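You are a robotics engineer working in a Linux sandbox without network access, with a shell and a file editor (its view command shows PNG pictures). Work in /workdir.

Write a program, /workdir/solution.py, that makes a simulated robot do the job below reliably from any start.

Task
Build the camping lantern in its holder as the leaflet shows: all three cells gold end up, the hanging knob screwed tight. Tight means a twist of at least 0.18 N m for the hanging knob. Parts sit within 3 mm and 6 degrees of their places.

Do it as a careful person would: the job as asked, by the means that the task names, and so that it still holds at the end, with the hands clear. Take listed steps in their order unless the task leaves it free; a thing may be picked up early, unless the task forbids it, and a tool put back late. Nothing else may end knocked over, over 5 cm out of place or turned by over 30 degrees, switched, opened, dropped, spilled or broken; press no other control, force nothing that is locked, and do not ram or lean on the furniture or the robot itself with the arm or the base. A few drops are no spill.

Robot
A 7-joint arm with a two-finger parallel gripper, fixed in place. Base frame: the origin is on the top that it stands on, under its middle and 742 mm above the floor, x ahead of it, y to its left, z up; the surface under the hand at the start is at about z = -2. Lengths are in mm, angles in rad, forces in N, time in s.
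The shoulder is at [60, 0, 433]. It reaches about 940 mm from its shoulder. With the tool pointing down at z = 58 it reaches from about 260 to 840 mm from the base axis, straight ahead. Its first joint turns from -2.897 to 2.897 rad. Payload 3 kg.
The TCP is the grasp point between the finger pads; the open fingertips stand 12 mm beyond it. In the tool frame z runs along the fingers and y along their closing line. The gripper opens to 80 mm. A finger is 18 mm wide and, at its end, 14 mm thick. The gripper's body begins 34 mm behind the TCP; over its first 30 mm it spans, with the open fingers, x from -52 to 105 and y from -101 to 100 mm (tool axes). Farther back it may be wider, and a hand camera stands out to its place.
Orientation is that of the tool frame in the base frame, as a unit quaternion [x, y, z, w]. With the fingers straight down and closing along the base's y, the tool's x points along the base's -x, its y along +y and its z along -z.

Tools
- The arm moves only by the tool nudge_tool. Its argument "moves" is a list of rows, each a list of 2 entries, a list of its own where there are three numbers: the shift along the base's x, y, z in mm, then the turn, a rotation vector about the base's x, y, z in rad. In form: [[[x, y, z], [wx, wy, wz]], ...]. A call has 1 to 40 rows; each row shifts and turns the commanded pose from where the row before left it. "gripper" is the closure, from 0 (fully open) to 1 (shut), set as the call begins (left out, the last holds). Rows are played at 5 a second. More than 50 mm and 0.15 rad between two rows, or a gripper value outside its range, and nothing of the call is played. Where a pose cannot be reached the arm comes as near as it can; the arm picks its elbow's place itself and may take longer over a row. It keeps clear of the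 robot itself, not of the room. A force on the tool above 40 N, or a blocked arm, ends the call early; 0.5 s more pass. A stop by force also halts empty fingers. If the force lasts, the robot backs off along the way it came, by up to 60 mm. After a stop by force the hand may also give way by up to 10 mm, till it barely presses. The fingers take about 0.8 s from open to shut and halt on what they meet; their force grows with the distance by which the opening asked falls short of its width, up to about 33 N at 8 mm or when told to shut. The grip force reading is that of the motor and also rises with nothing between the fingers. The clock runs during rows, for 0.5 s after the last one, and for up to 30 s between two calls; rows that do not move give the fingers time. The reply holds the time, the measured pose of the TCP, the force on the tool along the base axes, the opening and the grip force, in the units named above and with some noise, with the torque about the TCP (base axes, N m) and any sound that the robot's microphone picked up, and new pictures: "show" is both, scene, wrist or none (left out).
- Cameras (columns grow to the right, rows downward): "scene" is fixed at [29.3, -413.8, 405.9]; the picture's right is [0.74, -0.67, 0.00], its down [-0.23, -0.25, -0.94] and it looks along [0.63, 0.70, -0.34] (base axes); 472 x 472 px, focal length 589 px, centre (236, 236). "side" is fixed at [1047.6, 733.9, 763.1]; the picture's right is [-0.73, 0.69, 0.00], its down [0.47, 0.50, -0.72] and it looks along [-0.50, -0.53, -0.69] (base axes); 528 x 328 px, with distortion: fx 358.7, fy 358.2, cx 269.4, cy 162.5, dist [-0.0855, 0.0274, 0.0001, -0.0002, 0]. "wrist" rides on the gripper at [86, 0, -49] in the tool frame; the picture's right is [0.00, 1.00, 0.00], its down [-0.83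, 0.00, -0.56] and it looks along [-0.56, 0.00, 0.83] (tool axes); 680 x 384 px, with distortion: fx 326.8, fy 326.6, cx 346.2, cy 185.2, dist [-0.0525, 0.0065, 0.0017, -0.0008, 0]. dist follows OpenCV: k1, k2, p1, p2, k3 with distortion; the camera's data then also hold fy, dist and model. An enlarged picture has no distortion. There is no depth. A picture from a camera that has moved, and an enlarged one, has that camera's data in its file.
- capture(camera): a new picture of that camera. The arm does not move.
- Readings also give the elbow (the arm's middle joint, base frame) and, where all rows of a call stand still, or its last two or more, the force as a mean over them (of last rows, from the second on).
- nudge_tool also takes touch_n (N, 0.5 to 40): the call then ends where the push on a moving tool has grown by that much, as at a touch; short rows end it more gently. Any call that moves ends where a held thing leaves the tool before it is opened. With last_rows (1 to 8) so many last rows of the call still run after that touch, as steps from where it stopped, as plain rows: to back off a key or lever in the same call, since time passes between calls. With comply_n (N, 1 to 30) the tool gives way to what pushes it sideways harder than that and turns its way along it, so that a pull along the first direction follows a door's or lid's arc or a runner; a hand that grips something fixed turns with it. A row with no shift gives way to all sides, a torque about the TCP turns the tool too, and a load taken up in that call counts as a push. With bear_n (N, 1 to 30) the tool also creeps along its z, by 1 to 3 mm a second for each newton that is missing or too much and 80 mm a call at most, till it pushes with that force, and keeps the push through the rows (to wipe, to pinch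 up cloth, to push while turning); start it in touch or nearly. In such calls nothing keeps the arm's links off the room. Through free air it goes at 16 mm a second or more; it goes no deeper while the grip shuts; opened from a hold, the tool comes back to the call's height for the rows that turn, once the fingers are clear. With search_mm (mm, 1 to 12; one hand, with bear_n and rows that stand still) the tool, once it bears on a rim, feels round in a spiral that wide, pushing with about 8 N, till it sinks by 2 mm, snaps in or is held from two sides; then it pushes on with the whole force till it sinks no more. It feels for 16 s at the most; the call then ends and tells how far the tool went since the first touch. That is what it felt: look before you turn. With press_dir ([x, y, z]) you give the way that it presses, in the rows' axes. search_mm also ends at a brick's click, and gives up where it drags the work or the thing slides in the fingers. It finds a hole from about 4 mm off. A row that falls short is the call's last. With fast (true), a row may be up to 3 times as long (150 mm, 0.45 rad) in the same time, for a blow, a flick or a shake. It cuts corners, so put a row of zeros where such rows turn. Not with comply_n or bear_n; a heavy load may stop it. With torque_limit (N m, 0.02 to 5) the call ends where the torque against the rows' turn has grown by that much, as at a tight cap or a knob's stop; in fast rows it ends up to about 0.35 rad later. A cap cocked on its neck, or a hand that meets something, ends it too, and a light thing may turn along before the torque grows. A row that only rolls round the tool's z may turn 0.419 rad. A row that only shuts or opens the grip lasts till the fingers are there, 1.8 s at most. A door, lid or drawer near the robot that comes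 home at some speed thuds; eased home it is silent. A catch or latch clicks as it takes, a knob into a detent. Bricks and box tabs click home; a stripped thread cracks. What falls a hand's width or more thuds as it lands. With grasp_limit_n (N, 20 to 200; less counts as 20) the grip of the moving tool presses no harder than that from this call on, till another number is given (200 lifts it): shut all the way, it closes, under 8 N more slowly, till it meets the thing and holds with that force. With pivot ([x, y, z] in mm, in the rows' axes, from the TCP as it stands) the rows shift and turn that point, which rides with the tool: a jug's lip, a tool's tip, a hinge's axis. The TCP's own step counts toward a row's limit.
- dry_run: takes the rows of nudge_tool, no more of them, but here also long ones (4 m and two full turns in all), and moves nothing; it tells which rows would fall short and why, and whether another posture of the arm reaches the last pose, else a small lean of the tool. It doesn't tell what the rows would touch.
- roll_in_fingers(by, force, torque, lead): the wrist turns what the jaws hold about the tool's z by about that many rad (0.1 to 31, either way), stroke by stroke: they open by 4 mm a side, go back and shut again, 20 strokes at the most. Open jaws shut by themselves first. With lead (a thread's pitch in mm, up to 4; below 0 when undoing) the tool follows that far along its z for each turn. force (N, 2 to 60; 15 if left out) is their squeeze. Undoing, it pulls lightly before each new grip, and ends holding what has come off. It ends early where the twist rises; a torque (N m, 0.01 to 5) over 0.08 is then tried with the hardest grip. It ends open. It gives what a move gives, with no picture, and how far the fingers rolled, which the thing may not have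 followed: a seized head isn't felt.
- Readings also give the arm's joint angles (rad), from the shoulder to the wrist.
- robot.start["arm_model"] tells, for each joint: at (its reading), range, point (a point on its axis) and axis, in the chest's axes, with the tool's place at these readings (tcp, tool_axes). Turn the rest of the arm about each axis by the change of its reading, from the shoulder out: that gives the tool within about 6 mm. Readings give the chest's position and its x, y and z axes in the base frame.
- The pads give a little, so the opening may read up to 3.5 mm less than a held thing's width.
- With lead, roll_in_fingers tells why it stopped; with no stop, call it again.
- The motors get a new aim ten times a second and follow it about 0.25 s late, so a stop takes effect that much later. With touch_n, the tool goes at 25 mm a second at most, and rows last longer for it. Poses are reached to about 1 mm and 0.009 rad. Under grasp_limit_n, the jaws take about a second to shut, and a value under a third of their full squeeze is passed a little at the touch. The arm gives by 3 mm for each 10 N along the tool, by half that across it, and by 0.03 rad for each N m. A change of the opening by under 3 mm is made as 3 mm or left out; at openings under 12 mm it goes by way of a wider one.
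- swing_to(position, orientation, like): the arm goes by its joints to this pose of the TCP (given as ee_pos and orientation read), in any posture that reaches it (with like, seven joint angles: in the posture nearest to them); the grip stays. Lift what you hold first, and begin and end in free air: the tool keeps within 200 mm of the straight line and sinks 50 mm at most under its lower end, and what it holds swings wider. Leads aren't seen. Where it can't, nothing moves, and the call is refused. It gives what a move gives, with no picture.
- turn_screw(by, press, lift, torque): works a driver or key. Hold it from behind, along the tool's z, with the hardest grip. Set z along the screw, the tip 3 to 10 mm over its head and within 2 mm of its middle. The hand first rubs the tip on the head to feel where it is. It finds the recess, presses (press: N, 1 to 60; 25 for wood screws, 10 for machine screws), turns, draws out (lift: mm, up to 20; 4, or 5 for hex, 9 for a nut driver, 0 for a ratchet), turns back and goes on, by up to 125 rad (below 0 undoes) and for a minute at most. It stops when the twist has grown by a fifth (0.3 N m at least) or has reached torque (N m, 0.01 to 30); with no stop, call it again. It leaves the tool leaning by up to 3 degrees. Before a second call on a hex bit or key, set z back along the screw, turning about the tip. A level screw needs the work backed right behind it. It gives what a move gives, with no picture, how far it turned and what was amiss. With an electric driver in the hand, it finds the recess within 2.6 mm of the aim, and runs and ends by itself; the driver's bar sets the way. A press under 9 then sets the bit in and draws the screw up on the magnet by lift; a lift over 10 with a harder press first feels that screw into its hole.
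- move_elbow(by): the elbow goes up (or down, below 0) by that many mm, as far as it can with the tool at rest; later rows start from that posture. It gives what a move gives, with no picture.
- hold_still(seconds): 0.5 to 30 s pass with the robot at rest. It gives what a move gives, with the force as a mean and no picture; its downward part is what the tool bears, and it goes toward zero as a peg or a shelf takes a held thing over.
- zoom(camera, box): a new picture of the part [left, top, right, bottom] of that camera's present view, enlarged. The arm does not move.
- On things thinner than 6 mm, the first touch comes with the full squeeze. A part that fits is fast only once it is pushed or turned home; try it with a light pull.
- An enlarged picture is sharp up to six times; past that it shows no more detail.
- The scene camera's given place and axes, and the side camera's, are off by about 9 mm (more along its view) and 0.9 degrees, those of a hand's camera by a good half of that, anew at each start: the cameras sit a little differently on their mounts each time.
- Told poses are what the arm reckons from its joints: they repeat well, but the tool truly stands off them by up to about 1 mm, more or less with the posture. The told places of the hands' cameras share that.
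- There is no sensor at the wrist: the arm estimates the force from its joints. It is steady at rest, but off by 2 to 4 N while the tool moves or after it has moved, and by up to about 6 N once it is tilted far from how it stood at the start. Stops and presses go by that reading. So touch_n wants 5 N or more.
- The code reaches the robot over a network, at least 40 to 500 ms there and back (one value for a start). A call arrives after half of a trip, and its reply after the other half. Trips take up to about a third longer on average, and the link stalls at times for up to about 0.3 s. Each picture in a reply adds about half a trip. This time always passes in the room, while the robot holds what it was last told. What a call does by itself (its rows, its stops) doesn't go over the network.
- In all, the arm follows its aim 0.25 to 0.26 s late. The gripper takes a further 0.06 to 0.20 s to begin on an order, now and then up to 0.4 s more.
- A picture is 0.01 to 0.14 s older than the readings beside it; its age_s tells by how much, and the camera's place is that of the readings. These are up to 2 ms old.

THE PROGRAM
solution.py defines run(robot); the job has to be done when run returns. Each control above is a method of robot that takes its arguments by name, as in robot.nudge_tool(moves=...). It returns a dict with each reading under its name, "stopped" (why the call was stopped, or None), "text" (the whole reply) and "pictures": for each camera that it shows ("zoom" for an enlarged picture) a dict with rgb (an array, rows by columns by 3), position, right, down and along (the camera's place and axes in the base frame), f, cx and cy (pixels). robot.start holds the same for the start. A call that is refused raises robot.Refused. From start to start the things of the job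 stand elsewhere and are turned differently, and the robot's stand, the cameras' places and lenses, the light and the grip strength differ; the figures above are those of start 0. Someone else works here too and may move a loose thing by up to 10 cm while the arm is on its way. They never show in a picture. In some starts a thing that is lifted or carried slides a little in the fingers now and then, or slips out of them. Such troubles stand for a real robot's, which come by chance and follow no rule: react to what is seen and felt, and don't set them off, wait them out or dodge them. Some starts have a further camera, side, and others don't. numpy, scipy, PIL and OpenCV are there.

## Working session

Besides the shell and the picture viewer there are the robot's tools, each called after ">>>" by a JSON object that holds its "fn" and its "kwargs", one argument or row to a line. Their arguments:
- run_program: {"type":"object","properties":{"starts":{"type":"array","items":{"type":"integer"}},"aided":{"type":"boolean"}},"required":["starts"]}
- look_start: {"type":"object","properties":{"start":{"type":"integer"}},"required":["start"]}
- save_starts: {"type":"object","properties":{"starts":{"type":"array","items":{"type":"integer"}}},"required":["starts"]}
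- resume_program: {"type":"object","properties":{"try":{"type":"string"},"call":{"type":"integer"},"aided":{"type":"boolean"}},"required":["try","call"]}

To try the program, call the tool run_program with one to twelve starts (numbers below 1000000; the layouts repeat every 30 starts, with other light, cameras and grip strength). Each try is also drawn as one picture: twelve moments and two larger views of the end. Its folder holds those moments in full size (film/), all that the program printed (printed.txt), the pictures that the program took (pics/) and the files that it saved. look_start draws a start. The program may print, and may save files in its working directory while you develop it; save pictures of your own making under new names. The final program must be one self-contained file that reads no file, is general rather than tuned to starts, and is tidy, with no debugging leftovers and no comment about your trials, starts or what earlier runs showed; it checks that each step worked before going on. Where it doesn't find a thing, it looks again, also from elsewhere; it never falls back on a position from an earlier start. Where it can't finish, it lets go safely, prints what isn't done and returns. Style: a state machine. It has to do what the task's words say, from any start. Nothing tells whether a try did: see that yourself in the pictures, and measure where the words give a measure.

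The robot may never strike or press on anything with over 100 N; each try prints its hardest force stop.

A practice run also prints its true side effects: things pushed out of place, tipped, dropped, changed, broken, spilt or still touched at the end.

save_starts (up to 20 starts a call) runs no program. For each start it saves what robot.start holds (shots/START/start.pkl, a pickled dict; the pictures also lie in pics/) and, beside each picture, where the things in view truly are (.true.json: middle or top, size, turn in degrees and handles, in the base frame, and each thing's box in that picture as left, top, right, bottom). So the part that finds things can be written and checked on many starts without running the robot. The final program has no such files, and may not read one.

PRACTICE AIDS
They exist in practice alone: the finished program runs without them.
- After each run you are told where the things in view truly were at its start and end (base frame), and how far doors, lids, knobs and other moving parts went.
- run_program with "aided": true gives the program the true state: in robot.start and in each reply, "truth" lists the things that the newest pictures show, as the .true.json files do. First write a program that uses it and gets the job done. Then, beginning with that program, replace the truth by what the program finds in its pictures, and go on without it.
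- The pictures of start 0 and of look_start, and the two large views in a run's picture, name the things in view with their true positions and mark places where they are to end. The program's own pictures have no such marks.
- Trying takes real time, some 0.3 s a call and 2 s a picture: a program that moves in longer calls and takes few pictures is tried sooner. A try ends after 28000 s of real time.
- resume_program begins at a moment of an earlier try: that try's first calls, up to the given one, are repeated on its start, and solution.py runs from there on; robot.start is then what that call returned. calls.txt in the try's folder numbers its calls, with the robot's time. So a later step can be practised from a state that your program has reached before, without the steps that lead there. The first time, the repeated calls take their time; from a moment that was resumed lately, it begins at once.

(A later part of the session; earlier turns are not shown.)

```bash
cd /workdir && cat src/f_* src/g_*; ls src
```

```text
# ---------------------------------------------------------------- what the hand must keep clear of

LIFT = 110.0        # how far a part goes straight up from the table: enough to pass over the others
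FOREARM_RADIUS = 75.0
HOVER = 5.0         # how far over its rest a part is planned for, where the fingertips come as low as it
BACK_OFF = 60.0     # how far a leaning hand draws back from the rod before it turns
OTHER_LEANS = [0, 0.2, -0.2, 0.45, -0.45, -0.7]
REGRIP_COST, CLEARING_COST = 4.0, 6.0


def box_points(low, high, pitch):
    """Points all over the surface of a box."""
    steps = [np.linspace(a, b, int(np.ceil(abs(b - a) / pitch)) + 1) for a, b in zip(low, high)]
    points = np.stack(np.meshgrid(*steps), axis=-1).reshape(-1, 3)
    return points[(np.isclose(points, low) | np.isclose(points, high)).any(axis=1)]


def finger_pieces(gap, pitch, margin=0.0):
    """The pad, the slanted shank and the root of each finger, as points in the tool frame."""
    pad = box_points([-9 - margin, -margin, -6 - margin], [9 + margin, 14 + margin, 12 + margin], pitch)
    shank = box_points([-10 - margin, 7 - margin, -24], [10 + margin, 15 + margin, -6], pitch)
    shank[:, 1] -= 0.62 * (shank[:, 2] + 6)
    root = box_points([-11 - margin, 17 - margin, -36], [11 + margin, 27 + margin, -24], pitch)
    return [(piece + [0, gap / 2, 0]) * [1, side, 1] for piece in (pad, shank, root) for side in (1, -1)]


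def outside(*excess):
    """The signed distance from a body, given by how much points exceed it in each direction."""
    excess = np.stack(excess)
    return np.linalg.norm(np.maximum(excess, 0), axis=0) + np.minimum(excess.max(axis=0), 0)


@dataclass
class Drum:
    pose: Pose
    radius: float
    low: float
    high: float

    def distance(self, points):
        x, y, z = np.moveaxis(self.pose.inverse()(points), -1, 0)
        return outside(np.hypot(x, y) - self.radius, np.maximum(z - self.high, self.low - z))


@dataclass
class Block:
    pose: Pose
    half: tuple

    def distance(self, points):
        return outside(*np.moveaxis(np.abs(self.pose.inverse()(points)) - self.half, -1, 0))

    def points(self, pitch=999):
        return self.pose(box_points(np.negative(self.half), self.half, pitch))


# The hand with its camera, in the tool frame: as blocks, and as points on them.
HAND_BLOCKS = [Block(Pose([0, 0, -47]), (21, 102, 13)), Block(Pose([0, 0, -92.5]), (31, 104, 32.5)),
               Block(Pose([0, 0, -147.5]), (45, 100, 22.5)), Block(Pose([0, 0, -192.5]), (42, 42, 92.5)),
               Block(Pose([-38.5, 0, -65.5]), (13.5, 19, 20.5)),
               Block(Pose([97, 0, -68], turn([0, -0.6, 0])), (14, 17, 14)),
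               Block(Pose([58, 0, -91], turn([0, -0.4, 0])), (33, 6, 6))]
HAND = np.vstack([block.points(pitch) for block, pitch in zip(HAND_BLOCKS, (9, 16, 30, 30, 6, 7, 9))])
SIGHT = np.linspace([35, 0, -20], [80, 0, -45], 8)      # between the fingers and the camera
ROBOT_PLATE = Block(Pose([-33, 46, 84]), (180, 171, 16))


def robot_bodies(shoulder):
    """The robot's own plate, column and mast."""
    return [ROBOT_PLATE, Drum(Pose(shoulder), 70, -500, 110), Drum(Pose([-166, 169, 0]), 35, -100, 2000)]


def leaflet_bodies(leaflet):
    """The leaning leaflet, with a margin, and the wall behind it, whose place is less sure farther aside."""
    return [Block(leaflet @ Pose([0, 15, 108], turn([-0.494, 0, 0])), (222, 58, 160)),
            Block(leaflet @ Pose([0, 1120, 0]), (420, 1000, 1500)),
            Block(leaflet @ Pose([0, 1200, 0]), (2000, 1000, 1500))]


def distance_to(bodies, points):
    return np.min([body.distance(points) for body in bodies], axis=0)


def forearm_points(kinematics, postures):
    """The middles of balls that enclose the elbow and the forearm, which bulges to one side near the wrist."""
    _, _, joints, axes = kinematics.forward(postures)
    back = np.array([290, 230, 170, 110, 55, 0, 170, 110, 55, 0])[:, None]
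    aside = np.array([0, 0, 0, 0, 0, 0, 45, 60, 65, 70])[:, None]
    elbow = joints[:, 3, None] + np.array([[-55], [55]]) * axes[:, 3, None]
    return np.hstack([elbow, joints[:, 5, None] - back * axes[:, 4, None] + aside * axes[:, 5, None]])


def opening(width):
    return min(width + 22, FULL_GAP)


def holding(held, place, azimuth):
    """The tool's pose that stands a held part upright at the place, with the fingers toward the azimuth."""
    R = aligning(tool_rotation(0, 0) @ held.axis, UP) @ tool_rotation(0, 0)
    R = turn(azimuth * UP) @ R
    return Pose(place - R @ held.p, R)


def way_out(grip):
    """The direction in which the hand leaves a grip: up, and away from the robot's plate if that is near."""
    local = ROBOT_PLATE.pose.inverse()(grip.p)
    away = (local - np.clip(local, np.negative(ROBOT_PLATE.half), ROBOT_PLATE.half)) * [1, 1, 0]
    away, across = unit(away) * (np.linalg.norm(away) < 120), grip.R[:, 1] * [1, 1, 0]
    return UP + 0.6 * away - 0.3 * (away @ across) * across


@dataclass(eq=False)
class Part:
    kind: Shape
    pose: Pose

    @property
    def middle(self):
        return self.pose(self.kind.height / 2 * UP)

    @property
    def tilt(self):
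        return angle_between(self.pose.axis, UP)

    @property
    def fallen(self):
        return self.tilt > 0.4

    def settle(self, pose):
        """Takes on the pose, but without its turn about the axis, and upright if it nearly is."""
        self.pose = pose
        R = turn(bearing(pose.axis) * UP) @ turn([0, self.tilt, 0])
        self.pose = Pose(pose.p, R) if self.tilt > 0.09 else Pose(pose.p)

    def grips(self):
        """Sets of the tool's poses, each with its dislike and its width; only the first suits the fitting."""
        kind, top = self.kind, self.pose
        if self.fallen and kind is DECK:                        # its tip is on the table
            top = top @ Pose(-20 * UP)
        if self.fallen and kind is CELL and self.tilt < 1.2:    # it may lean out of a well on the next cell
            top = top @ Pose(9 * UP)

        def at_top(leans):
            poses = [top.spun(spin) @ kind.held(lean).inverse() for lean in leans for spin in AZIMUTHS]
            return poses, 2 * np.repeat(np.abs(leans) - abs(leans[0]), len(AZIMUTHS)), kind.width

        def across(heights, azimuths, width):
            leans = (0.7, 0.5, 0.35, 0.18, 0, -0.18, -0.35, -0.5, -0.7, -0.85)
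            pads = self.pose(np.outer(heights, UP)) + 3 * UP
            turns = [tool_rotation(bearing(self.pose.axis) + azimuth, lean) for lean in leans for azimuth in azimuths]
            poses = [Pose(pad - PAD_MIDDLE * R[:, 2], R) for R in turns for pad in pads]
            return poses, np.array([3 * angle_between(-pose.axis, self.pose.axis) for pose in poses]), width

        if not self.fallen:
            return [at_top([kind.lean]), at_top(OTHER_LEANS + [kind.lean + self.tilt])]
        if self.tilt > 2.8:
            return Part(kind, Pose(self.pose(kind.height * UP))).grips()
        handle = kind.height * np.array([0.2, 0.5, 0.8]) if len(kind.solids) == 1 else [kind.grip + 4]
        ways = [at_top(self.tilt - np.array([0.87, 0.72])), at_top(np.array([0.7, 0.5, 0.25]) - self.tilt),
                across(handle, AZIMUTHS[::12], kind.width), across([kind.height / 2], AZIMUTHS[6::12], kind.height)]
        return [(poses, dislike, width) for poses, dislike, width in ways if width < FULL_GAP - 8]

    def bodies(self, margin=0.0):
        return [Drum(self.pose, radius + margin, low - margin, high + margin)
                for radius, low, high in self.kind.solids]

    def hulls(self, margin=1.5):
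        return [self.pose(hull) for hull in self.kind.hulls(margin)]


@dataclass
class Reach:
    """A pose of the tool, how awkward it is, and the loose parts in its way.

    The hand comes to it from the pose `via`, which it takes on in that `posture`.
    """
    cost: float = np.inf
    pose: Pose = None
    via: Pose = None
    posture: np.ndarray = None
    blockers: list = field(default_factory=list)
    width: float = 0.0      # of what it grips

    @property
    def effort(self):
        return self.cost + CLEARING_COST * len(self.blockers)

    @property
    def free(self):
        return self.cost < np.inf and not self.blockers


class Bench:
    """What stands where, and how the hand can get at it."""

    def __init__(self, arm):
        self.arm = arm
        self.base = self.leaflet = None
        self.loose, self.fitted = [], []
        self.cleared = []       # places where a part stood in the way

    @property
    def table(self):
        return 0.0 if self.base is None else self.base.p[2]

    def under(self, point):
        return np.array([point[0], point[1], self.table])

    def outward(self, place):
        return bearing(place - self.arm.kinematics.shoulder)

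    def missing(self, kind):
        return ORDER.count(kind) > sum(part.kind is kind for part in self.loose + self.fitted)

    def fixtures(self):
        return robot_bodies(self.arm.kinematics.shoulder) + (leaflet_bodies(self.leaflet) if self.leaflet else [])

    def lantern(self, rod=ROD_HEIGHT):
        if self.base is None:
            return []
        return ([Block(self.base, half) for half in HOLDER] + [b for part in self.fitted for b in part.bodies()]
                + [Drum(self.base, BASE_RADIUS + 2, 0, BASE_HEIGHT - 12), Drum(self.base, ROD_RADIUS, 0, rod)])

    def obstacles(self):
        return self.fixtures() + self.lantern() + [body for part in self.loose for body in part.bodies()]

    def hulls(self, before=None, eye=None):
        """What the known things fill; or only those that may hide a part from the eye."""
        things, hulls = self.loose + self.fitted + [Part(BASE, self.base)], [ROBOT_PLATE.points()]
        if before is None:
            hulls += [Block(self.base, np.add(HOLDER[0], 2)).points()]
            hulls += [self.leaflet(LEAFLET_CORNERS)] if self.leaflet else []
        elif self.is_perched(before):
            return things[-1].hulls()[1:]       # the rod alone
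        else:
            near = level_distance(before.pose.p, eye) - 10
            things = [thing for thing in things if level_distance(thing.pose.p, eye) < near]
            hulls *= bool(ROBOT_PLATE.distance(np.linspace(before.pose.p, eye, 100)).min() < before.kind.radius)
        return hulls + [hull for thing in things for hull in thing.hulls()]

    def is_vacant(self, part):
        """Whether there is room for such a part at its place; it may overlap the holder."""
        bodies = [body for body in self.obstacles() if getattr(body, "half", None) not in HOLDER]
        return distance_to(bodies, self.under(part.middle) + 6 * UP) > 0.6 * part.kind.radius

    def other_rests(self, part):
        """How else a part may rest at its place: the knob in any of its ways, others propped on the holder."""
        kind, place = part.kind, self.under(part.middle)
        tilts = kind.falls if kind is KNOB else (0.17, 0.34) if self.props(part) and not part.fallen else ()
        return [Pose(place), part.pose] + [kind.lying(place, way, tilt) for tilt in tilts for way in AZIMUTHS[::2]]

    def is_perched(self, part):
        """Whether it is a cell that rests on the holder or on the base, but not in its seat."""
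        return part.kind is CELL and self.props(part) and distance_to(self.lantern(), part.middle) > 8

    def props(self, part):
        """Whether the part reaches over the holder."""
        return distance_to(self.lantern(), self.under(part.middle)) < part.kind.radius

    def rod_room(self, places, turns):
        """How far the hand keeps from the rod in these poses; the rod is thin enough to pass between its points."""
        if self.base is None:
            return np.inf
        rod = self.base(np.outer(np.linspace(BASE_HEIGHT, ROD_HEIGHT - 11, 12), UP))
        return distance_to(HAND_BLOCKS, (rod - np.array(places)[:, None]) @ turns).min(axis=1) - ROD_RADIUS

    def best(self, poses, gaps, bodies, vias=None, dislike=0.0, ignored=None):
        """The least awkward of the poses: the least strain, the most room, the least dislike."""
        kinematics, top = self.arm.kinematics, [Drum(Pose(np.zeros(3)), 5000, -500, self.table)]
        others = [part for part in self.loose if part is not ignored]
        hand = np.vstack([HAND, SIGHT] + [piece for gap in gaps for piece in finger_pieces(gap, 6)])
        vias = vias or poses
        hands = np.array([pose(hand) for pose in poses])
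        if level_distance(poses[0].p, vias[0].p) > 1:
            hands = np.hstack(np.linspace(hands, [via(hand) for via in vias], 4))
        room = np.minimum(distance_to(bodies, hands).min(axis=1),
                          self.rod_room([pose.p for pose in poses], [pose.R for pose in poses]))
        free = np.flatnonzero((room > 3) & (hands[..., 2].min(axis=1) > self.table + 2.5))
        if not len(free):
            return Reach()
        postures, cost = kinematics.postures([poses[k] for k in free])
        index = np.repeat(free, len(cost) // len(free))
        above, strain = kinematics.solve([vias[k] for k in index], postures, easing=10)
        below, _ = kinematics.solve([poses[k] for k in index], above)
        forearms = np.hstack([forearm_points(kinematics, q) for q in (postures, above, below)])
        room, blocked = room[index], np.zeros((len(index), len(others)), bool)
        for k, part in enumerate(others):
            beside = np.minimum(distance_to(part.bodies(3), hands).min(axis=1)[index],
                                distance_to(part.bodies(), forearms).min(axis=1) - FOREARM_RADIUS)
            blocked[:, k] = beside < 3
            room = np.where(blocked[:, k], room, np.minimum(room, beside))
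        links = distance_to(bodies + top, forearms).min(axis=1) - FOREARM_RADIUS
        askew = np.abs([pose.R[2, 1] for pose in poses])
        cost += (dislike + 6 * askew)[index] + 6 * np.exp(-room / 8)
        cost += np.where(links > 0, 4 * np.exp(-np.abs(links) / 15), np.inf)
        cost += 0.3 * strain + 0.3 * ((above - postures) ** 2).sum(axis=1)
        cost += 0.02 * ((above - self.arm.joints) ** 2).sum(axis=1)
        cost += sum(3 * np.exp(-10 * ((above - failed) ** 2).sum(axis=1)) for failed in self.arm.failed)
        k = (cost + CLEARING_COST * blocked.sum(axis=1)).argmin()
        blockers = [others[i] for i in np.flatnonzero(blocked[k])]
        return Reach(cost[k], poses[index[k]], vias[index[k]], above[k], blockers)

    def route(self, goal, load):
        """Postures that lead to the goal posture, no higher than it takes to pass all things; or None."""
        kinematics, start = self.arm.kinematics, self.arm.joints
        points = np.vstack([HAND[::3], SIGHT, *finger_pieces(self.arm.gap, 10), *load])
        bodies, routes = self.obstacles() + [Drum(Pose(np.zeros(3)), 5000, -500, self.table + 55)], []
        for floor in np.arange(LIFT if self.leaflet else 280, 300, 42):
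            first, last = (kinematics.raised(posture, points, self.table + floor) for posture in (start, goal))
            stations = np.linspace(first, last, int(np.abs(last - first).max() / 1.2) + 2)
            stations = [kinematics.raised(posture, points, self.table + floor) for posture in stations] + [goal]
            postures = np.vstack([np.linspace(a, b, 12) for a, b in zip([start] + stations, stations)])
            places, turns, _, _ = kinematics.forward(postures)
            hands = points @ turns.transpose(0, 2, 1) + places[:, None]
            links = distance_to(bodies, forearm_points(kinematics, postures)).min(axis=1) - FOREARM_RADIUS
            room = np.minimum(distance_to(bodies, hands).min(axis=1), np.minimum(links, self.rod_room(places, turns)))
            risk = 20 * np.linalg.norm(np.diff(hands, axis=0), axis=2).mean(axis=1) @ np.exp(-room[1:] / 9)
            if room.min() > min(room[0], room[-1], 0) - 5:
                routes.append((floor + risk, stations))
            if routes and risk < 42:
                break
        note('  route', [int(r[0]) for r in routes], room.min())
        return min(routes, key=lambda route: route[0])[1] if routes else None

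    def go(self, reach, load=()):
        """Takes the hand and its load (points in the tool frame) to where the reach begins, if a way is free."""
        self.arm.withdraw()
        route = self.route(reach.posture, load)
        self.arm.failed.append(reach.posture)
        if route:
            self.arm.travel(route, reach.via)
            self.arm.failed.pop()
        return route is not None

    def plan_grip(self, part, at_once=False):
        """A grip that suits the part's fitting, unless another is much less effort; `at_once`, only a free one."""
        plan, lift, bodies = Reach(), LIFT, self.lantern()
        if level_distance(part.pose.p, self.base.p) < part.kind.radius:     # it is on the rod
            lift, bodies = self.table + ROD_HEIGHT + 25 - part.pose.p[2], self.lantern(rod=ROD_HEIGHT - 8)
        for k, (poses, dislike, width) in enumerate(part.grips()):
            room = distance_to(part.bodies(), np.array([pose(HAND) for pose in poses])).min(axis=1)
            dislike = dislike + REGRIP_COST * (k > 0) + np.where(room > 3, 0, np.inf)
            if plan.effort > dislike.min():
                vias = [pose.shifted(lift * way_out(pose)) for pose in poses]
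                other = self.best(poses, [opening(width), width], bodies + self.fixtures(), vias, dislike, part)
                if other.effort < plan.effort and (other.free or not at_once):
                    plan = replace(other, width=width)
        return plan

    def plan_fit(self, kind, held, seat, neighbours=()):
        """A cell goes in with the fingers toward the rod; all else has the rod between the fingers."""
        azimuths, bodies = AZIMUTHS, self.lantern(rod=ROD_HEIGHT - 8)
        rise, back = ROD_HEIGHT + 25 - kind.seat, 0
        if kind is CELL:
            rise, back = kind.entry + 14 - kind.seat, BACK_OFF
            azimuths = bearing(self.base.p - seat) + np.linspace(-0.8, 0.8, 17)
            bodies = self.lantern() + [b for place in neighbours for b in Part(CELL, Pose(place)).bodies()]
        poses = [holding(held, seat + HOVER * UP * (kind is KNOB), azimuth) for azimuth in azimuths]
        vias = [pose.shifted(rise * UP) @ Pose(-back * UP) for pose in poses]
        return self.best(poses, [kind.width + 8], bodies + self.fixtures(), vias)

    def next_seat(self, kind):
        """Of the free seats, the one that would be the hardest to get at once the others are taken."""
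        seats = self.free_seats(kind)
        return max(seats, key=lambda seat: sum(
            min(self.plan_fit(kind, kind.held(kind.lean), seat, others).cost, 20)
            for others in ([], [other for other in seats if other is not seat])))

    def free_seats(self, kind):
        seats = [place + kind.seat * UP for place in (self.base(WELLS) if kind is CELL else [self.base.p])]
        return [seat for seat in seats
                if all(level_distance(seat, part.pose.p) > 10 for part in self.fitted if part.kind is kind)]

    def free_places(self, kind):
        """Roomy places near the holder and well within reach, the best first."""
        places = np.vstack([self.base.p + radius * heading(AZIMUTHS) for radius in (170, 200)])
        reach = level_distance(places, self.arm.kinematics.shoulder)
        room = distance_to(self.obstacles(), places + UP) - kind.radius
        merit = np.minimum(room, 80) - np.abs(reach - 520) / 6
        merit -= sum(100 * (level_distance(places, place) < 90) for place in self.cleared)
        return [places[k] for k in np.argsort(-merit) if room[k] > 20]

    def plan_rest(self, kind, held):
        """A free place for a held part, where it rests as upright as the grip allows and is easy to take again."""
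        places, plan = self.free_places(kind)[:8], Reach()
        for tilt in (0, *kind.falls, np.pi):
            asides = (np.pi / 2, -np.pi / 2, 0) if tilt in kind.falls else [0]
            for aside, place in product(asides, places):
                rest = kind.lying(place, bearing(place - self.base.p) + aside, tilt)
                poses = [rest.shifted(HOVER * UP).spun(spin) @ held.inverse() for spin in AZIMUTHS]
                vias = [pose.shifted(LIFT * UP) for pose in poses]
                reach = self.best(poses, [opening(self.arm.gap)], self.obstacles(), vias)
                if reach.free and reach.cost < plan.cost:
                    reach.cost += min(self.plan_grip(Part(kind, rest)).effort, 30)
                    plan = min(plan, reach, key=lambda reach: reach.cost)
                if plan.cost < 2 * REGRIP_COST:
                    break
            if plan.free:
                break
        return plan


# ---------------------------------------------------------------- the arm

class Trouble(Exception):
    """A step did not go as planned. The weight tells how much that counts toward giving up."""

    def __init__(self, text, weight=1):
        super().__init__(text)
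        self.weight = weight


def line(start, goal, step, swing=0.13):
    """Evenly spaced poses from just after `start` to `goal`."""
    shift, twist = goal.p - start.p, turn_between(start.R, goal.R)
    count = int(np.ceil(max(np.linalg.norm(shift) / step, np.linalg.norm(twist) / swing, 1)))
    return [Pose(start.p + shift * k / count, turn(twist * k / count) @ start.R) for k in range(1, count + 1)]


def apart(a, b):
    """How far two poses differ; a rad counts as about 100 mm."""
    return np.linalg.norm(a.p - b.p) + 70 * np.linalg.norm(a.R - b.R)


def slid(a, b):
    """The same for a round part, whose turn about its axis does not count."""
    return np.linalg.norm(a.p - b.p) + 50 * angle_between(a.axis, b.axis)


def azimuth_and_lean(R):
    azimuth = np.arctan2(-R[..., 0, 1], R[..., 1, 1])
    return azimuth, np.arctan2((R[..., 2] * heading(azimuth)).sum(axis=-1), -R[..., 2, 2])


class Arm:
    """The robot's controls in absolute poses, and the hand's camera."""

    def __init__(self, robot):
        self.robot = robot
        self.kinematics = Kinematics(robot.start)
        self.read(robot.start)
        self.aim = self.pose
        self.lens = View(robot.start["pictures"]["wrist"])
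        self.told_camera = self.pose.inverse() @ self.lens.told
        self.mount = Pose(np.zeros(3))
        self.trail = []         # the poses that it has passed since it last travelled
        self.failed = []        # postures from which it did not get to its goal

    def read(self, reply):
        self.pose = Pose(reply["ee_pos"], Rotation.from_quat(reply["orientation"]).as_matrix())
        self.joints = np.array(reply["joint angles"])
        self.gap, self.stopped = reply["finger_gap"], reply["stopped"]
        self.leant = "leant on" in reply["text"]
        self.struck = any(word in (self.stopped or "") for word in ("blocked", "passed its limit"))
        self.at_rest = False

    def come_to_rest(self):
        """A picture is older than the camera's told place, so the two agree only once the arm has settled."""
        for _ in range(4):
            if not self.at_rest:
                before = self.pose
                self.read(self.robot.hold_still(seconds=0.5))
                self.at_rest = self.miss(before) < 1.0

    def follow(self, poses, **options):
        """Plays the poses as rows; False if something stopped the arm before the last."""
        for first in range(0, len(poses), 40):
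            path = [self.aim] + poses[first:first + 40]
            rows = [[(b.p - a.p).tolist(), turn_between(a.R, b.R).tolist()] for a, b in zip(path, path[1:])]
            self.read(self.robot.nudge_tool(moves=rows, **options))
            self.aim = path[-1]
            if self.stopped:
                passed = [pose for a, b in zip(path, path[1:]) for pose in [a] + line(a, b, 0.3, 0.01)]
                self.aim = min(passed, key=self.miss)
            if "bear_n" in options or self.miss(self.aim) > 12:
                self.aim = self.pose
            if self.stopped or self.leant or self.miss(path[-1]) > 12:
                return False
        return True

    def miss(self, pose):
        return apart(self.pose, pose)

    def move(self, goal, step=20.0):
        """Goes straight to the goal through free air."""
        self.trail.append(self.aim)
        if not self.follow(line(self.aim, goal, step)):
            raise Trouble(f"a move ended early ({self.stopped or 'out of reach'})")

    def feel(self, goal, force=6.0, step=3.0):
        """Goes slowly toward the goal; True if it got there without a touch."""
        self.trail.append(self.aim)
        return self.follow(line(self.aim, goal, step), touch_n=force)

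    def withdraw(self):
        """Goes back up the way it came down, as far as it can."""
        poses = [self.aim]
        while self.trail:
            pose = self.trail.pop()
            if pose.p[2] > poses[-1].p[2] + 1:
                poses += line(poses[-1], pose, 20)
        if not self.follow(poses[1:]) and self.stopped:
            raise Trouble(f"the way up ended early ({self.stopped})")

    def set_gap(self, gap):
        self.follow([self.aim] * 2, gripper=float(np.clip(1 - gap / FULL_GAP, 0, 1)))

    def roll(self, **options):
        self.read(self.robot.roll_in_fingers(**options))
        self.aim = self.pose

    def travel(self, route, goal):
        """Goes by the joints through the postures of the route, the last of which is at the goal."""
        kinematics = self.kinematics
        if self.joints[3] > kinematics.high[3] + 0.04:     # folded so far, the arm refuses to swing
            self.follow([self.aim.shifted(20 * heading(bearing(self.aim.p - kinematics.shoulder)))])
        stations = [(posture, kinematics.pose(posture)) for posture, following in zip(route, route[1:])
                    if min(np.abs(posture - other).max() for other in (self.joints, following)) > 0.03]
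        for posture, pose in stations + [(route[-1], goal)]:
            before = self.joints, self.pose
            if not self.swing(posture, pose):
                trouble = Trouble(f"a swing ended early ({self.stopped})")
                if self.struck:
                    self.swing(*before)
                    trouble.weight = 4
                raise trouble

    def swing(self, posture, pose, halvings=3):
        """Whether it gets to that posture and pose; it takes shorter swings if the robot refuses a long one."""
        try:
            self.read(self.robot.swing_to(position=pose.p.tolist(), like=posture.tolist(),
                                          orientation=Rotation.from_matrix(pose.R).as_quat().tolist()))
        except self.robot.Refused:
            if not halvings:
                raise
            halfway = (self.joints + posture) / 2
            return (self.swing(halfway, self.kinematics.pose(halfway), halvings - 1)
                    and self.swing(posture, pose, halvings - 1))
        self.aim = pose if self.miss(pose) < 6 and not self.stopped else self.pose
        return self.aim is pose

    def looking(self, target, azimuth, slant, distance):
        """The tool's pose that aims the camera at the target, slanting toward that azimuth."""
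        along = self.told_camera.axis
        R = tool_rotation(azimuth, slant - angle_between(along, UP))
        return Pose(target - R @ self.told_camera(distance * UP), R)

    def picture(self, points=None):
        """The hand camera's view, enlarged to the given points, with the fingers marked unseen."""
        self.come_to_rest()
        size = np.array(self.lens.rgb.shape[1::-1])
        low, high = np.zeros(2), size
        if points is not None:
            pixels = self.lens.pixels((self.pose @ self.told_camera @ self.mount).inverse()(points))
            low = np.clip(pixels.min(axis=0), 0, size - 40)
            high = np.clip(pixels.max(axis=0), low + 40, size)
        reply = self.robot.zoom(camera="wrist", box=[int(v) for v in (*low, *high)])
        view = View(reply["pictures"]["zoom"], self.mount)
        self.pose = view.told @ self.told_camera.inverse()
        return view.behind([self.pose(piece) for piece in finger_pieces(self.gap, 100, margin=1.0)])


a_geometry.py
b_kinematics.py
c_parts.py
d_vision.py
e_detect.py
f_room.py
g_arm.py
h_scout.py
i_job.py
```

```bash
cd /workdir && grep -l "passed its limit" runs/0[2-4]*/log.txt | tail -20; echo; for f in $(grep -l "passed its limit" runs/03[2-9]*/log.txt runs/04*/log.txt | tail -8); do echo "== $f"; grep -B4 -A1 "passed its limit" $f | cut -c1-220 | head -14; done; cat dev.py | head -80
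```

```text
runs/022_start27/log.txt
runs/022_start29/log.txt
runs/022_start5/log.txt
runs/022_start8/log.txt
runs/023_start48/log.txt
runs/024_start36/log.txt
runs/024_start47/log.txt
runs/024_start53/log.txt
runs/025_start27/log.txt
runs/026_start7/log.txt
runs/036_start88/log.txt
runs/036_start91/log.txt
runs/036_start94/log.txt
runs/040_start29/log.txt
runs/041_start7/log.txt
runs/042_start7/log.txt

== runs/036_start88/log.txt
  see 97 cell [463.65 382.34  63.51] d(fwd,left,up) [-0.28 -0.06  0.06] tilt [-0.1  -0.02] m0.87 s0.77
   #98 nudge 4 {'touch_n': 7} t137 [459.3 384.8 103.9] F [-1.5  2.2  0.1] g 24.9  
   #99 nudge 16 {'touch_n': 6} t139 [459.2 385.   95.9] F [-0.9  2.4 -0.9] g 24.9  stopped in row 5: touch
  DOWN cell [ 0.24  0.05 30.72]
   #100 nudge 3 {'bear_n': 8, 'search_mm': 3, 'press_dir': [0, 0, -1]} t152 [459.9 382.5  65. ] F [0.3 3.6 1.2] g 24.9  the tool went since the first touch: [0.4, -2.5, 0.1] | stops so far: 1, the hardest at 40 N | stopp
  SEARCH cell [ 0.6  -2.22 -0.22]
== runs/036_start91/log.txt
  see 121 cell [510.41 123.41  64.85] d(fwd,left,up) [-0.1  -0.02  0.01] tilt [0.15 0.13] m0.98 s0.76
   #122 nudge 4 {'touch_n': 7} t177 [507.4 118.9 102.8] F [ 0.7 -0.8 -1.4] g 25.1  
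   #123 nudge 16 {'touch_n': 6} t178 [507.5 119.3  96.3] F [ 1.5 -1.6 -3. ] g 25.1  stopped in row 5: touch
  DOWN cell [-0.03 -0.33 31.73]
   #124 nudge 3 {'bear_n': 8, 'search_mm': 3, 'press_dir': [0, 0, -1]} t186 [509.  121.6  66.9] F [ 0.2 -1.8  0.3] g 25.1  the tool went since the first touch: [1.0, 2.2, 0.1] | stops so far: 1, the hardest at 54 N | sto
  SEARCH cell [1.17 1.88 2.31]
== runs/036_start94/log.txt
  see 116 cell [568.2  199.65  68.73] d(fwd,left,up) [ 0.02 -0.01  0.  ] tilt [ 0.03 -0.27] m0.94 s0.65
   #117 nudge 4 {'touch_n': 7} t175 [562.8 200.5 107.1] F [ 0.  -0.9  1.9] g 25.1  
   #118 nudge 16 {'touch_n': 6} t177 [563.2 201.1  99.4] F [-0.2  0.7  0.2] g 25.1  stopped in row 6: touch
  DOWN cell [-0.11  0.42 31.  ]
   #119 nudge 3 {'bear_n': 8, 'search_mm': 3, 'press_dir': [0, 0, -1]} t185 [563.3 200.7  67. ] F [1.7 1.9 1.8] g 25.1  the tool went since the first touch: [-0.1, -0.3, 0.0] | stops so far: 1, the hardest at 40 N | stop
  SEARCH cell [ 0.    0.09 -1.4 ]
== runs/040_start29/log.txt
   #306 nudge 16 {'touch_n': 6} t466 [143.2 519.1  91.1] F [ 0.  -1.5  3.1] g 25.1  stopped in row 5: touch
  DOWN cell [ 0.06  0.78 31.96]
   #307 nudge 13 {'touch_n': 6} t467 [143.5 518.9  90.6] F [-0.9  0.9  1. ] g 25.1  stopped in row 3: touch
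  DOWN cell [ 0.36  0.58 31.46]
   #308 nudge 3 {'bear_n': 8, 'search_mm': 3, 'press_dir': [0, 0, -1]} t478 [142.2 518.4  61.7] F [0.  0.8 2.8] g 25.1  the tool went since the first touch: [-1.3, -0.6, 0.1] | stops so far: 1, the hardest at 40 N | stop
  SEARCH cell [-0.52  0.57  2.64]
== runs/041_start7/log.txt
  hold steady 0.85
  hold slid 0.85
  see 154 cell [177.13 510.4   63.26] d(fwd,left,up) [-0.06  0.05 -0.01] tilt [ 0.   -0.15] m0.85 s0.77
   #155 nudge 3 {'touch_n': 7} t230 [173.  507.4 103. ] F [0.7 0.2 1.9] g 25.0  
   #156 nudge 16 {'touch_n': 6} t234 [173.5 507.3  64.8] F [-0.1 -0.5  1.5] g 25.0  stops so far: 1, the hardest at 40 N | stopped in row 16: the force on the tool passed its limit at 40 N (the readings are from after th
  DOWN cell [-0.55  0.36  0.71]
== runs/042_start7/log.txt
  hold steady 0.85
  hold slid 0.84
  see 149 cell [176.89 510.65  63.56] d(fwd,left,up) [-0.35  0.04  0.05] tilt [-0.1  0. ] m0.85 s0.77
   #150 nudge 4 {'touch_n': 7} t231 [174.1 506.9 101.9] F [ 0.3 -0.4  1.4] g 25.4  
   #151 nudge 16 {'touch_n': 6} t235 [174.1 507.4  64.8] F [-0.5 -1.   1.5] g 25.4  stops so far: 1, the hardest at 40 N | stopped in row 16: the force on the tool passed its limit at 40 N (the readings are from after th
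  DOWN cell [-0.02  0.76  1.71]


# ================= dev
import pickle,time,builtins,traceback
np.set_printoptions(suppress=True,precision=2,linewidth=200,legacy='1.25')
CAP=800; LOG=None; SHOWN=[]; STATE={'n':0,'truth':{}}
def note(*a): builtins.print(*[round(x,2) if isinstance(x,float) else x for x in a],file=LOG,flush=True)
def pack(v): return dict(rgb=v.rgb.astype(np.uint8),f=v.f,cx=v.centre[0]+.5,cy=v.centre[1]+.5,position=v.pose.p,right=v.pose.R[:,0],down=v.pose.R[:,1],along=v.pose.R[:,2],clear=v.clear)
def show(v,shape,pose,fit,prior):
    im=v.rgb[:,:,::-1].astype(np.uint8).copy()
    P=shape.outline((pose.inverse()@v.pose).p)[0]; uv=v.project(pose(P))
    for u in uv[v.shows(uv)]: cv2.circle(im,tuple(np.round(u*16).astype(int).tolist()),14,(0,0,255),-1,cv2.LINE_AA,4)
    cv2.imwrite('m%03d.jpg'%STATE['n'],im)
    T=STATE['job'].arm.pose
    SHOWN.append(dict(n=STATE['n'],view=pack(v),name=shape.name,pose=(pose.p,pose.R),prior=(prior.p,prior.R),tool=(T.p,T.R),truth=STATE.get('last')))
    F=turn(UP*azimuth_and_lean(T.R)[0])
    note('  see',STATE['n'],shape.name,pose.p,'d(fwd,left,up)',(pose.p-prior.p)@F,'tilt',np.degrees(pose.axis@F)[:2],'m%.2f s%.2f'%(fit.match,fit.seen))
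class Spy:
    def __init__(s,r): s._r=r; s.start=r.start; s.Refused=r.Refused
    def __getattr__(s,name):
        def call(**k):
            STATE['n']+=1
            if STATE['n']>CAP: raise RuntimeError('dev cap')
            try: r=getattr(s._r,name)(**k)
            except s.Refused as e: note('   #%d'%STATE['n'],name,'REFUSED',e,STATE['job'].arm.joints,np.array(k.get('like',[]))); raise
            if r.get('truth'):
                T=r['truth']; T=T['things'] if isinstance(T,dict) else T; STATE['last']=T
            if 'ee_pos' in r:
                o={a:b for a,b in k.items() if a not in('moves','position','orientation','like')}
                std=('time','ee_pos','orientation','ft_force','torque','finger_gap','grasp_force','joint angles','elbow','chest','truth','pictures','joints allow','mean force')
                extra=[l for l in r['text'].split('\n') if l and not l.startswith(std)]
                note('   #%d'%STATE['n'],name[:5],len(k.get('moves',[])),o or '','t%.0f'%r['time'],np.array(r['ee_pos']),'F',np.array(r['ft_force']),'g',r['finger_gap'],'dq%.2f'%np.abs(np.array(r['joint angles'])-k['like']).max() if 'like' in k else '',' | '.join(extra).replace('the force on the tool changed by as much as was asked','touch').split('; the commanded')[0][:500])
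            return r
        return call
def run(robot):
    global LOG
    LOG=open('log.txt','w'); job=STATE['job']=Job(Spy(robot))
    try: job.run()
    except Exception: note(traceback.format_exc()); builtins.print(traceback.format_exc()[-600:])
    pickle.dump(dict(shown=SHOWN,base=job.bench.base and (job.bench.base.p,job.bench.base.R),mount=(job.arm.mount.p,job.arm.mount.R)),open('data.pkl','wb'))
```

```bash
cd /workdir && grep -h "passed its limit" runs/0*/log.txt | grep -c search_mm; grep -h "search_mm" runs/0*/log.txt | wc -l; grep -H "passed its limit" runs/0*/log.txt | sed -E 's/^runs\/([0-9a-z_]+)\/log.txt: *(#[0-9]+ [a-z_]+ [0-9]+ (\{[^}]*\})?).*passed its limit at ([0-9]+) N.*/\4 \1 \2/' | sort -rn | head -30
```

```text
6
167
252 022_start8 #394 swing 0 
148 026_start7 #107 swing 0 
112 022_start8 #433 swing 0 
80 022_start8 #354 swing 0 
63 026_start7 #109 swing 0 
55 026_start7 #111 swing 0 
54 036_start91 #124 nudge 3 {'bear_n': 8, 'search_mm': 3, 'press_dir': [0, 0, -1]}
54 026_start7 #121 swing 0 
51 026_start7 #113 swing 0 
46 026_start7 #115 swing 0 
46 023_start48 #64 nudge 18 {'touch_n': 6}
45 026_start7 #119 swing 0 
40 042_start7 #151 nudge 16 {'touch_n': 6}
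40 041_start7 #156 nudge 16 {'touch_n': 6}
40 040_start29 #308 nudge 3 {'bear_n': 8, 'search_mm': 3, 'press_dir': [0, 0, -1]}
40 036_start94 #119 nudge 3 {'bear_n': 8, 'search_mm': 3, 'press_dir': [0, 0, -1]}
40 036_start88 #100 nudge 3 {'bear_n': 8, 'search_mm': 3, 'press_dir': [0, 0, -1]}
40 026_start7 #117 swing 0 
40 025_start27 #100 nudge 22 {'touch_n': 8}
40 024_start53 #68 nudge 3 {'bear_n': 8, 'search_mm': 3, 'press_dir': [0, 0, -1]}
40 024_start47 #95 nudge 3 {'bear_n': 8, 'search_mm': 3, 'press_dir': [0, 0, -1]}
40 024_start36 #72 nudge 18 {'touch_n': 6}
40 022_start5 #112 nudge 18 {'touch_n': 6}
40 022_start29 #93 nudge 18 {'touch_n': 6}
40 022_start27 #148 nudge 9 {'touch_n': 8}
runs/026_start7/log.txt:TROUBLE a swing ended early (the force on the tool passed its limit at 63 N (the readings are from after the stop); the commanded pose is now the measured one)
runs/026_start7/log.txt:TROUBLE a swing ended early (the force on the tool passed its limit at 55 N (the readings are from after the stop); the commanded pose is now the measured one)
runs/026_start7/log.txt:TROUBLE a swing ended early (the force on the tool passed its limit at 54 N (the readings are from after the stop); the commanded pose is now the measured one)
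runs/026_start7/log.txt:TROUBLE a swing ended early (the force on the tool passed its limit at 51 N (the readings are from after the stop); the commanded pose is now the measured one)
runs/026_start7/log.txt:TROUBLE a swing ended early (the force on the tool passed its limit at 46 N (the readings are from after the stop); the commanded pose is now the measured one)
```

```bash
cd /workdir && cat src/h_*; sed -n 1,30p solution.py
```

```text
# ---------------------------------------------------------------- looking for things

# Views of the base that tell the camera's mount: azimuth, slant, distance, and how far aside it aims.
HIGH_VIEWS = [(-np.pi / 2, 0.3, 300, 110), (0, 0.65, 380, 0), (0, 0.2, 270, 0),
              (np.pi / 2, 0.3, 300, -110), (np.pi, 0.55, 360, 0)]
LOW_VIEWS = [(-0.9, 1.0, 290, 0), (0, 1.0, 290, 0), (0.9, 1.0, 290, 0)]
# Where a survey looks, outward and to the left of the holder: near it, and farther off.
NEAR_AIMS = [(0, 0), (270, 0), (-250, 0), (120, 200), (-140, 200), (-140, -200), (120, -200), (400, 0)]
FAR_AIMS = [(0, 130), (0, -130), (-30, 380), (-230, 330), (-30, -380), (-230, -330)]
ANY_REST = [6, 6, 6, 0.22, 0.22, 0.22]      # how far off the pose of a cell may be that is not on the table


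class Scout:
    """Finds things with the cameras and keeps the bench up to date."""

    def __init__(self, arm, bench):
        self.arm, self.bench = arm, bench
        self.sightings = []     # views of the base, each with the base's pose as it shows there

    def look_at(self, target, distance, azimuths=AZIMUTHS[::3], slants=(0, 0.2, 0.4, 0.6)):
        """Aims the hand's camera at the target, if it can; the first slant is the best."""
        arm, bench = self.arm, self.bench
        poses = [arm.looking(target, azimuth, slant, distance) for slant in slants for azimuth in azimuths]
        dislike = 4 * np.repeat(np.subtract(slants, slants[0]), len(azimuths)) ** 2
        reach = bench.best(poses, [FULL_GAP], bench.obstacles(), dislike=dislike)
        return reach.free and bench.go(reach)

    def sight_base(self, place):
        """Whether the base stands near the place; if so, that is its first sighting."""
        place = spot_base(self.arm.picture()) if self.look_at(place, 430) else None
        if place is None:
            return False
        view = self.arm.picture(place + BASE_HEIGHT * UP + 80 * heading(AZIMUTHS))
        base, fit = best_fit(view, BASE, [Pose(place)], [20, 20, 32, 0, 0, 0])
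        show(view, BASE, base, fit, Pose(place))
        if fit.match > 0.6:
            self.sightings = [(view, base)]
            self.arm.kinematics.confine(self.bench.outward(base.p))
        return fit.match > 0.6

    def calibrate(self, outlooks):
        """Measures the base and the camera's mount, from these further views and the earlier ones."""
        arm, (first, base) = self.arm, self.sightings[0]
        top, outward = base.p + BASE_HEIGHT * UP, self.bench.outward(base.p)
        for azimuth, slant, distance, aside in outlooks:
            target = top + aside * heading(outward + azimuth + np.pi / 2)
            if self.look_at(target, distance, outward + azimuth + np.array([0, -0.2, 0.2]), [slant]):
                view = arm.picture(top + 62 * heading(AZIMUTHS))
                seen, fit = fit_pose(view, BASE, base, [24, 24, 24, 0, 0, 0.13])
                note('  calview', fit.match, seen.p)
                if fit.match > 0.7:
                    self.sightings.append((view, seen))
        mount, base, miss = calibrate(*zip(*self.sightings))
        note('CAL', mount.p, base.p, miss)
        if len(self.sightings) < 4 or miss > 1.8:
            raise Trouble("the views of the base do not agree")
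        first = copy(first)
        arm.mount, first.pose = mount, first.told @ mount
        self.bench.base = square_with_holder(first, base)

    def close_up(self, part, margin=12):
        view = self.arm.picture(np.vstack(part.hulls(margin)))
        return view.behind(self.bench.hulls(part, view.pose.p))

    def confirm(self, part, view=None, new=False):
        """Whether the part shows about where it is thought to be; if so, its pose is made exact.

        Without a view, it takes a close-up, which also tells whether the part rests in another way.
        """
        kind, close = part.kind, view is None
        view = self.close_up(part) if close else view.behind(self.bench.hulls(part, view.pose.p))
        if close and self.bench.is_perched(part):
            pose, fit = fit_pose(view, kind, part.pose, np.multiply(ANY_REST, 0.6))
        else:
            pose, fit = best_fit(view, kind, [part.pose], [5, 5, 1, 0, 0, 0.14 * part.fallen])
            pose = pose.shifted((part.pose.p - pose.p) * UP)
        if close and 0.25 < fit.match < (0.85 if kind is KNOB else 0.6):
            other, other_fit = best_fit(view, kind, self.bench.other_rests(part), [6, 6, 2, 0.1, 0.1, 0.27])
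            note('  other rests %.2f -> %.2f tilt %.2f' % (fit.match, other_fit.match, angle_between(other.axis, UP)))
            if other_fit.match > max(fit.match + 0.05, 0.7):
                pose, fit = other, other_fit
        if close: show(view, kind, pose, fit, part.pose)
        if fit.match < (0.5 if new and not close else 0.6) or fit.seen < 0.5:
            return False
        part.settle(pose)
        if not part.fallen and not self.bench.props(part):
            part.pose = Pose(self.bench.under(part.middle))
        return not new or part.fallen or face_level(view, kind, pose) > 0

    def scan(self, view, spot):
        """Checks the loose parts in the present view, and looks in it for the missing ones."""
        bench = self.bench
        for part in list(bench.loose):
            outline = view.project(np.vstack(part.hulls()))
            visible = view.behind(bench.hulls(part, view.pose.p)).shows(outline).mean() > 0.9
            if visible and not self.confirm(part, view) and not self.confirm(part):
                note('GONE', part.kind.name, part.pose.p)
                bench.loose.remove(part)
        for spotter in spot:
            for kind in filter(bench.missing, dict.fromkeys(ORDER)):
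                parts = [Part(kind, pose) for pose in spotter(view.behind(bench.hulls()), kind, bench.table)]
                for part in list(filter(bench.is_vacant, parts))[:8]:
                    if bench.missing(kind) and self.confirm(part, view, True) and self.confirm(part, None, True):
                        note('FOUND', kind.name, part.pose.p, part.tilt)
                        bench.loose.append(part)

    def scan_base(self):
        """Looks, from three sides, for a missing cell on the base or on its holder."""
        bench, top, views = self.bench, self.bench.base(BASE_HEIGHT * UP), []
        known = [hull for part in bench.loose for hull in part.hulls()]
        for azimuths in AZIMUTHS.reshape(3, -1):
            if bench.missing(CELL) and self.look_at(top, 270, azimuths[2:-2], (0.6, 0.4)):
                views.append(self.arm.picture(top + 110 * heading(AZIMUTHS)))
        poses = spot_perched([view.behind(known) for view in views], bench.base.p)
        if poses:
            pose, match = stereo_fit(views, CELL, poses, ANY_REST)
            note('PERCHED', [(Part(CELL, pose).middle - bench.base.p, Part(CELL, pose).tilt, match)], poses[0](15 * UP) - bench.base.p)
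            if match > 0.5 and bench.is_perched(Part(CELL, pose)):
                bench.loose.append(Part(CELL, pose))

    def around(self, aims):
        base = self.bench.base.p
        return [Pose(base, turn(self.bench.outward(base) * UP))([*aim, 0]) for aim in aims]

    def survey_views(self, places):
        """Wide views of these places on the table, each taken when it is asked for."""
        azimuths = self.bench.outward(self.bench.base.p) + AZIMUTHS[::12]
        for place in places:
            if self.look_at(place, 490, azimuths, (0, 0.15, -0.15, 0.3, -0.3, 0.5, -0.5)):
                yield self.arm.picture()

    def held_pose(self, kind, held):
        """A held part's pose in the tool frame, as the camera sees it now; None if it does not show."""
        view = self.arm.picture(np.vstack(Part(kind, self.arm.pose @ held).hulls(14)))
        tool = self.arm.pose
        pose, fit = best_fit(view, kind, [tool @ held], [1.5, 3, 1, 0, 0, 0], tool)
        note('  hold steady %.2f' % fit.match)
        for slide, swings in ((6, [0]), (10, [0, -0.25, 0.25, -0.5, 0.5])):
            if fit.match < (0.92 if slide == 6 else 0.7):
                starts = [tool @ Pose(np.zeros(3), turn([0, swing, 0])) @ held for swing in swings]
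                other, other_fit = best_fit(view, kind, starts, [slide, 3, slide, 0.03, 0.14, 0], tool)
                note('  hold slid %.2f' % other_fit.match)
                if other_fit.match > max(fit.match + 0.08, 0.75):
                    pose, fit = other, other_fit
        show(view, kind, pose, fit, tool @ held)
        seen = tool.inverse() @ pose
        seen = seen.shifted(Part(kind, seen).middle * [0, -1, 0])       # the pads hold it midway between them
        return seen if fit.match > 0.5 and fit.seen > 0.3 else None

    def height_over(self, kind, seat):
        """How far over its seat a part that was let go sits; None if it does not show there."""
        shape = CELL_HEAD if kind is CELL else kind
        for again in (False, True):
            if again:
                self.look_at(seat + kind.height * UP, 240, slants=(0.6, 0.5, 0.4))
            view = self.close_up(Part(kind, Pose(seat)))
            pose, fit = best_fit(view, shape, [Pose(seat + 3 * UP)], [1.5, 1.5, 8, 0, 0, 0])
            show(view, kind, pose, fit, Pose(seat))
            if fit.match > 0.4 and fit.seen > 0.4:
                return pose.p[2] - seat[2]
        return None


"""Builds the camping lantern: three cells, lamp deck, diffuser, globe, hood and hanging knob.

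The states, in class Job: find_holder -> find_leaflet -> survey; then for each part
choose -> inspect -> grip -> carry -> insert -> release -> verify (and screw, for the knob); at last stand_clear.
set_down parks a part that is in the way or badly held, and recover follows any step that fails.

Lengths are in mm, angles in rad, forces in N.
"""
from copy import copy
from dataclasses import dataclass, field, replace
from itertools import product

import cv2
import numpy as np
from scipy import ndimage
from scipy.spatial.transform import Rotation

UP = np.array([0.0, 0.0, 1.0])
AZIMUTHS = np.arange(24) * np.pi / 12


# ---------------------------------------------------------------- geometry

def unit(v):
    v = np.asarray(v, float)
    return v / np.maximum(np.linalg.norm(v, axis=-1, keepdims=True), 1e-12)


def turn(vector):
    return Rotation.from_rotvec(vector).as_matrix()
```

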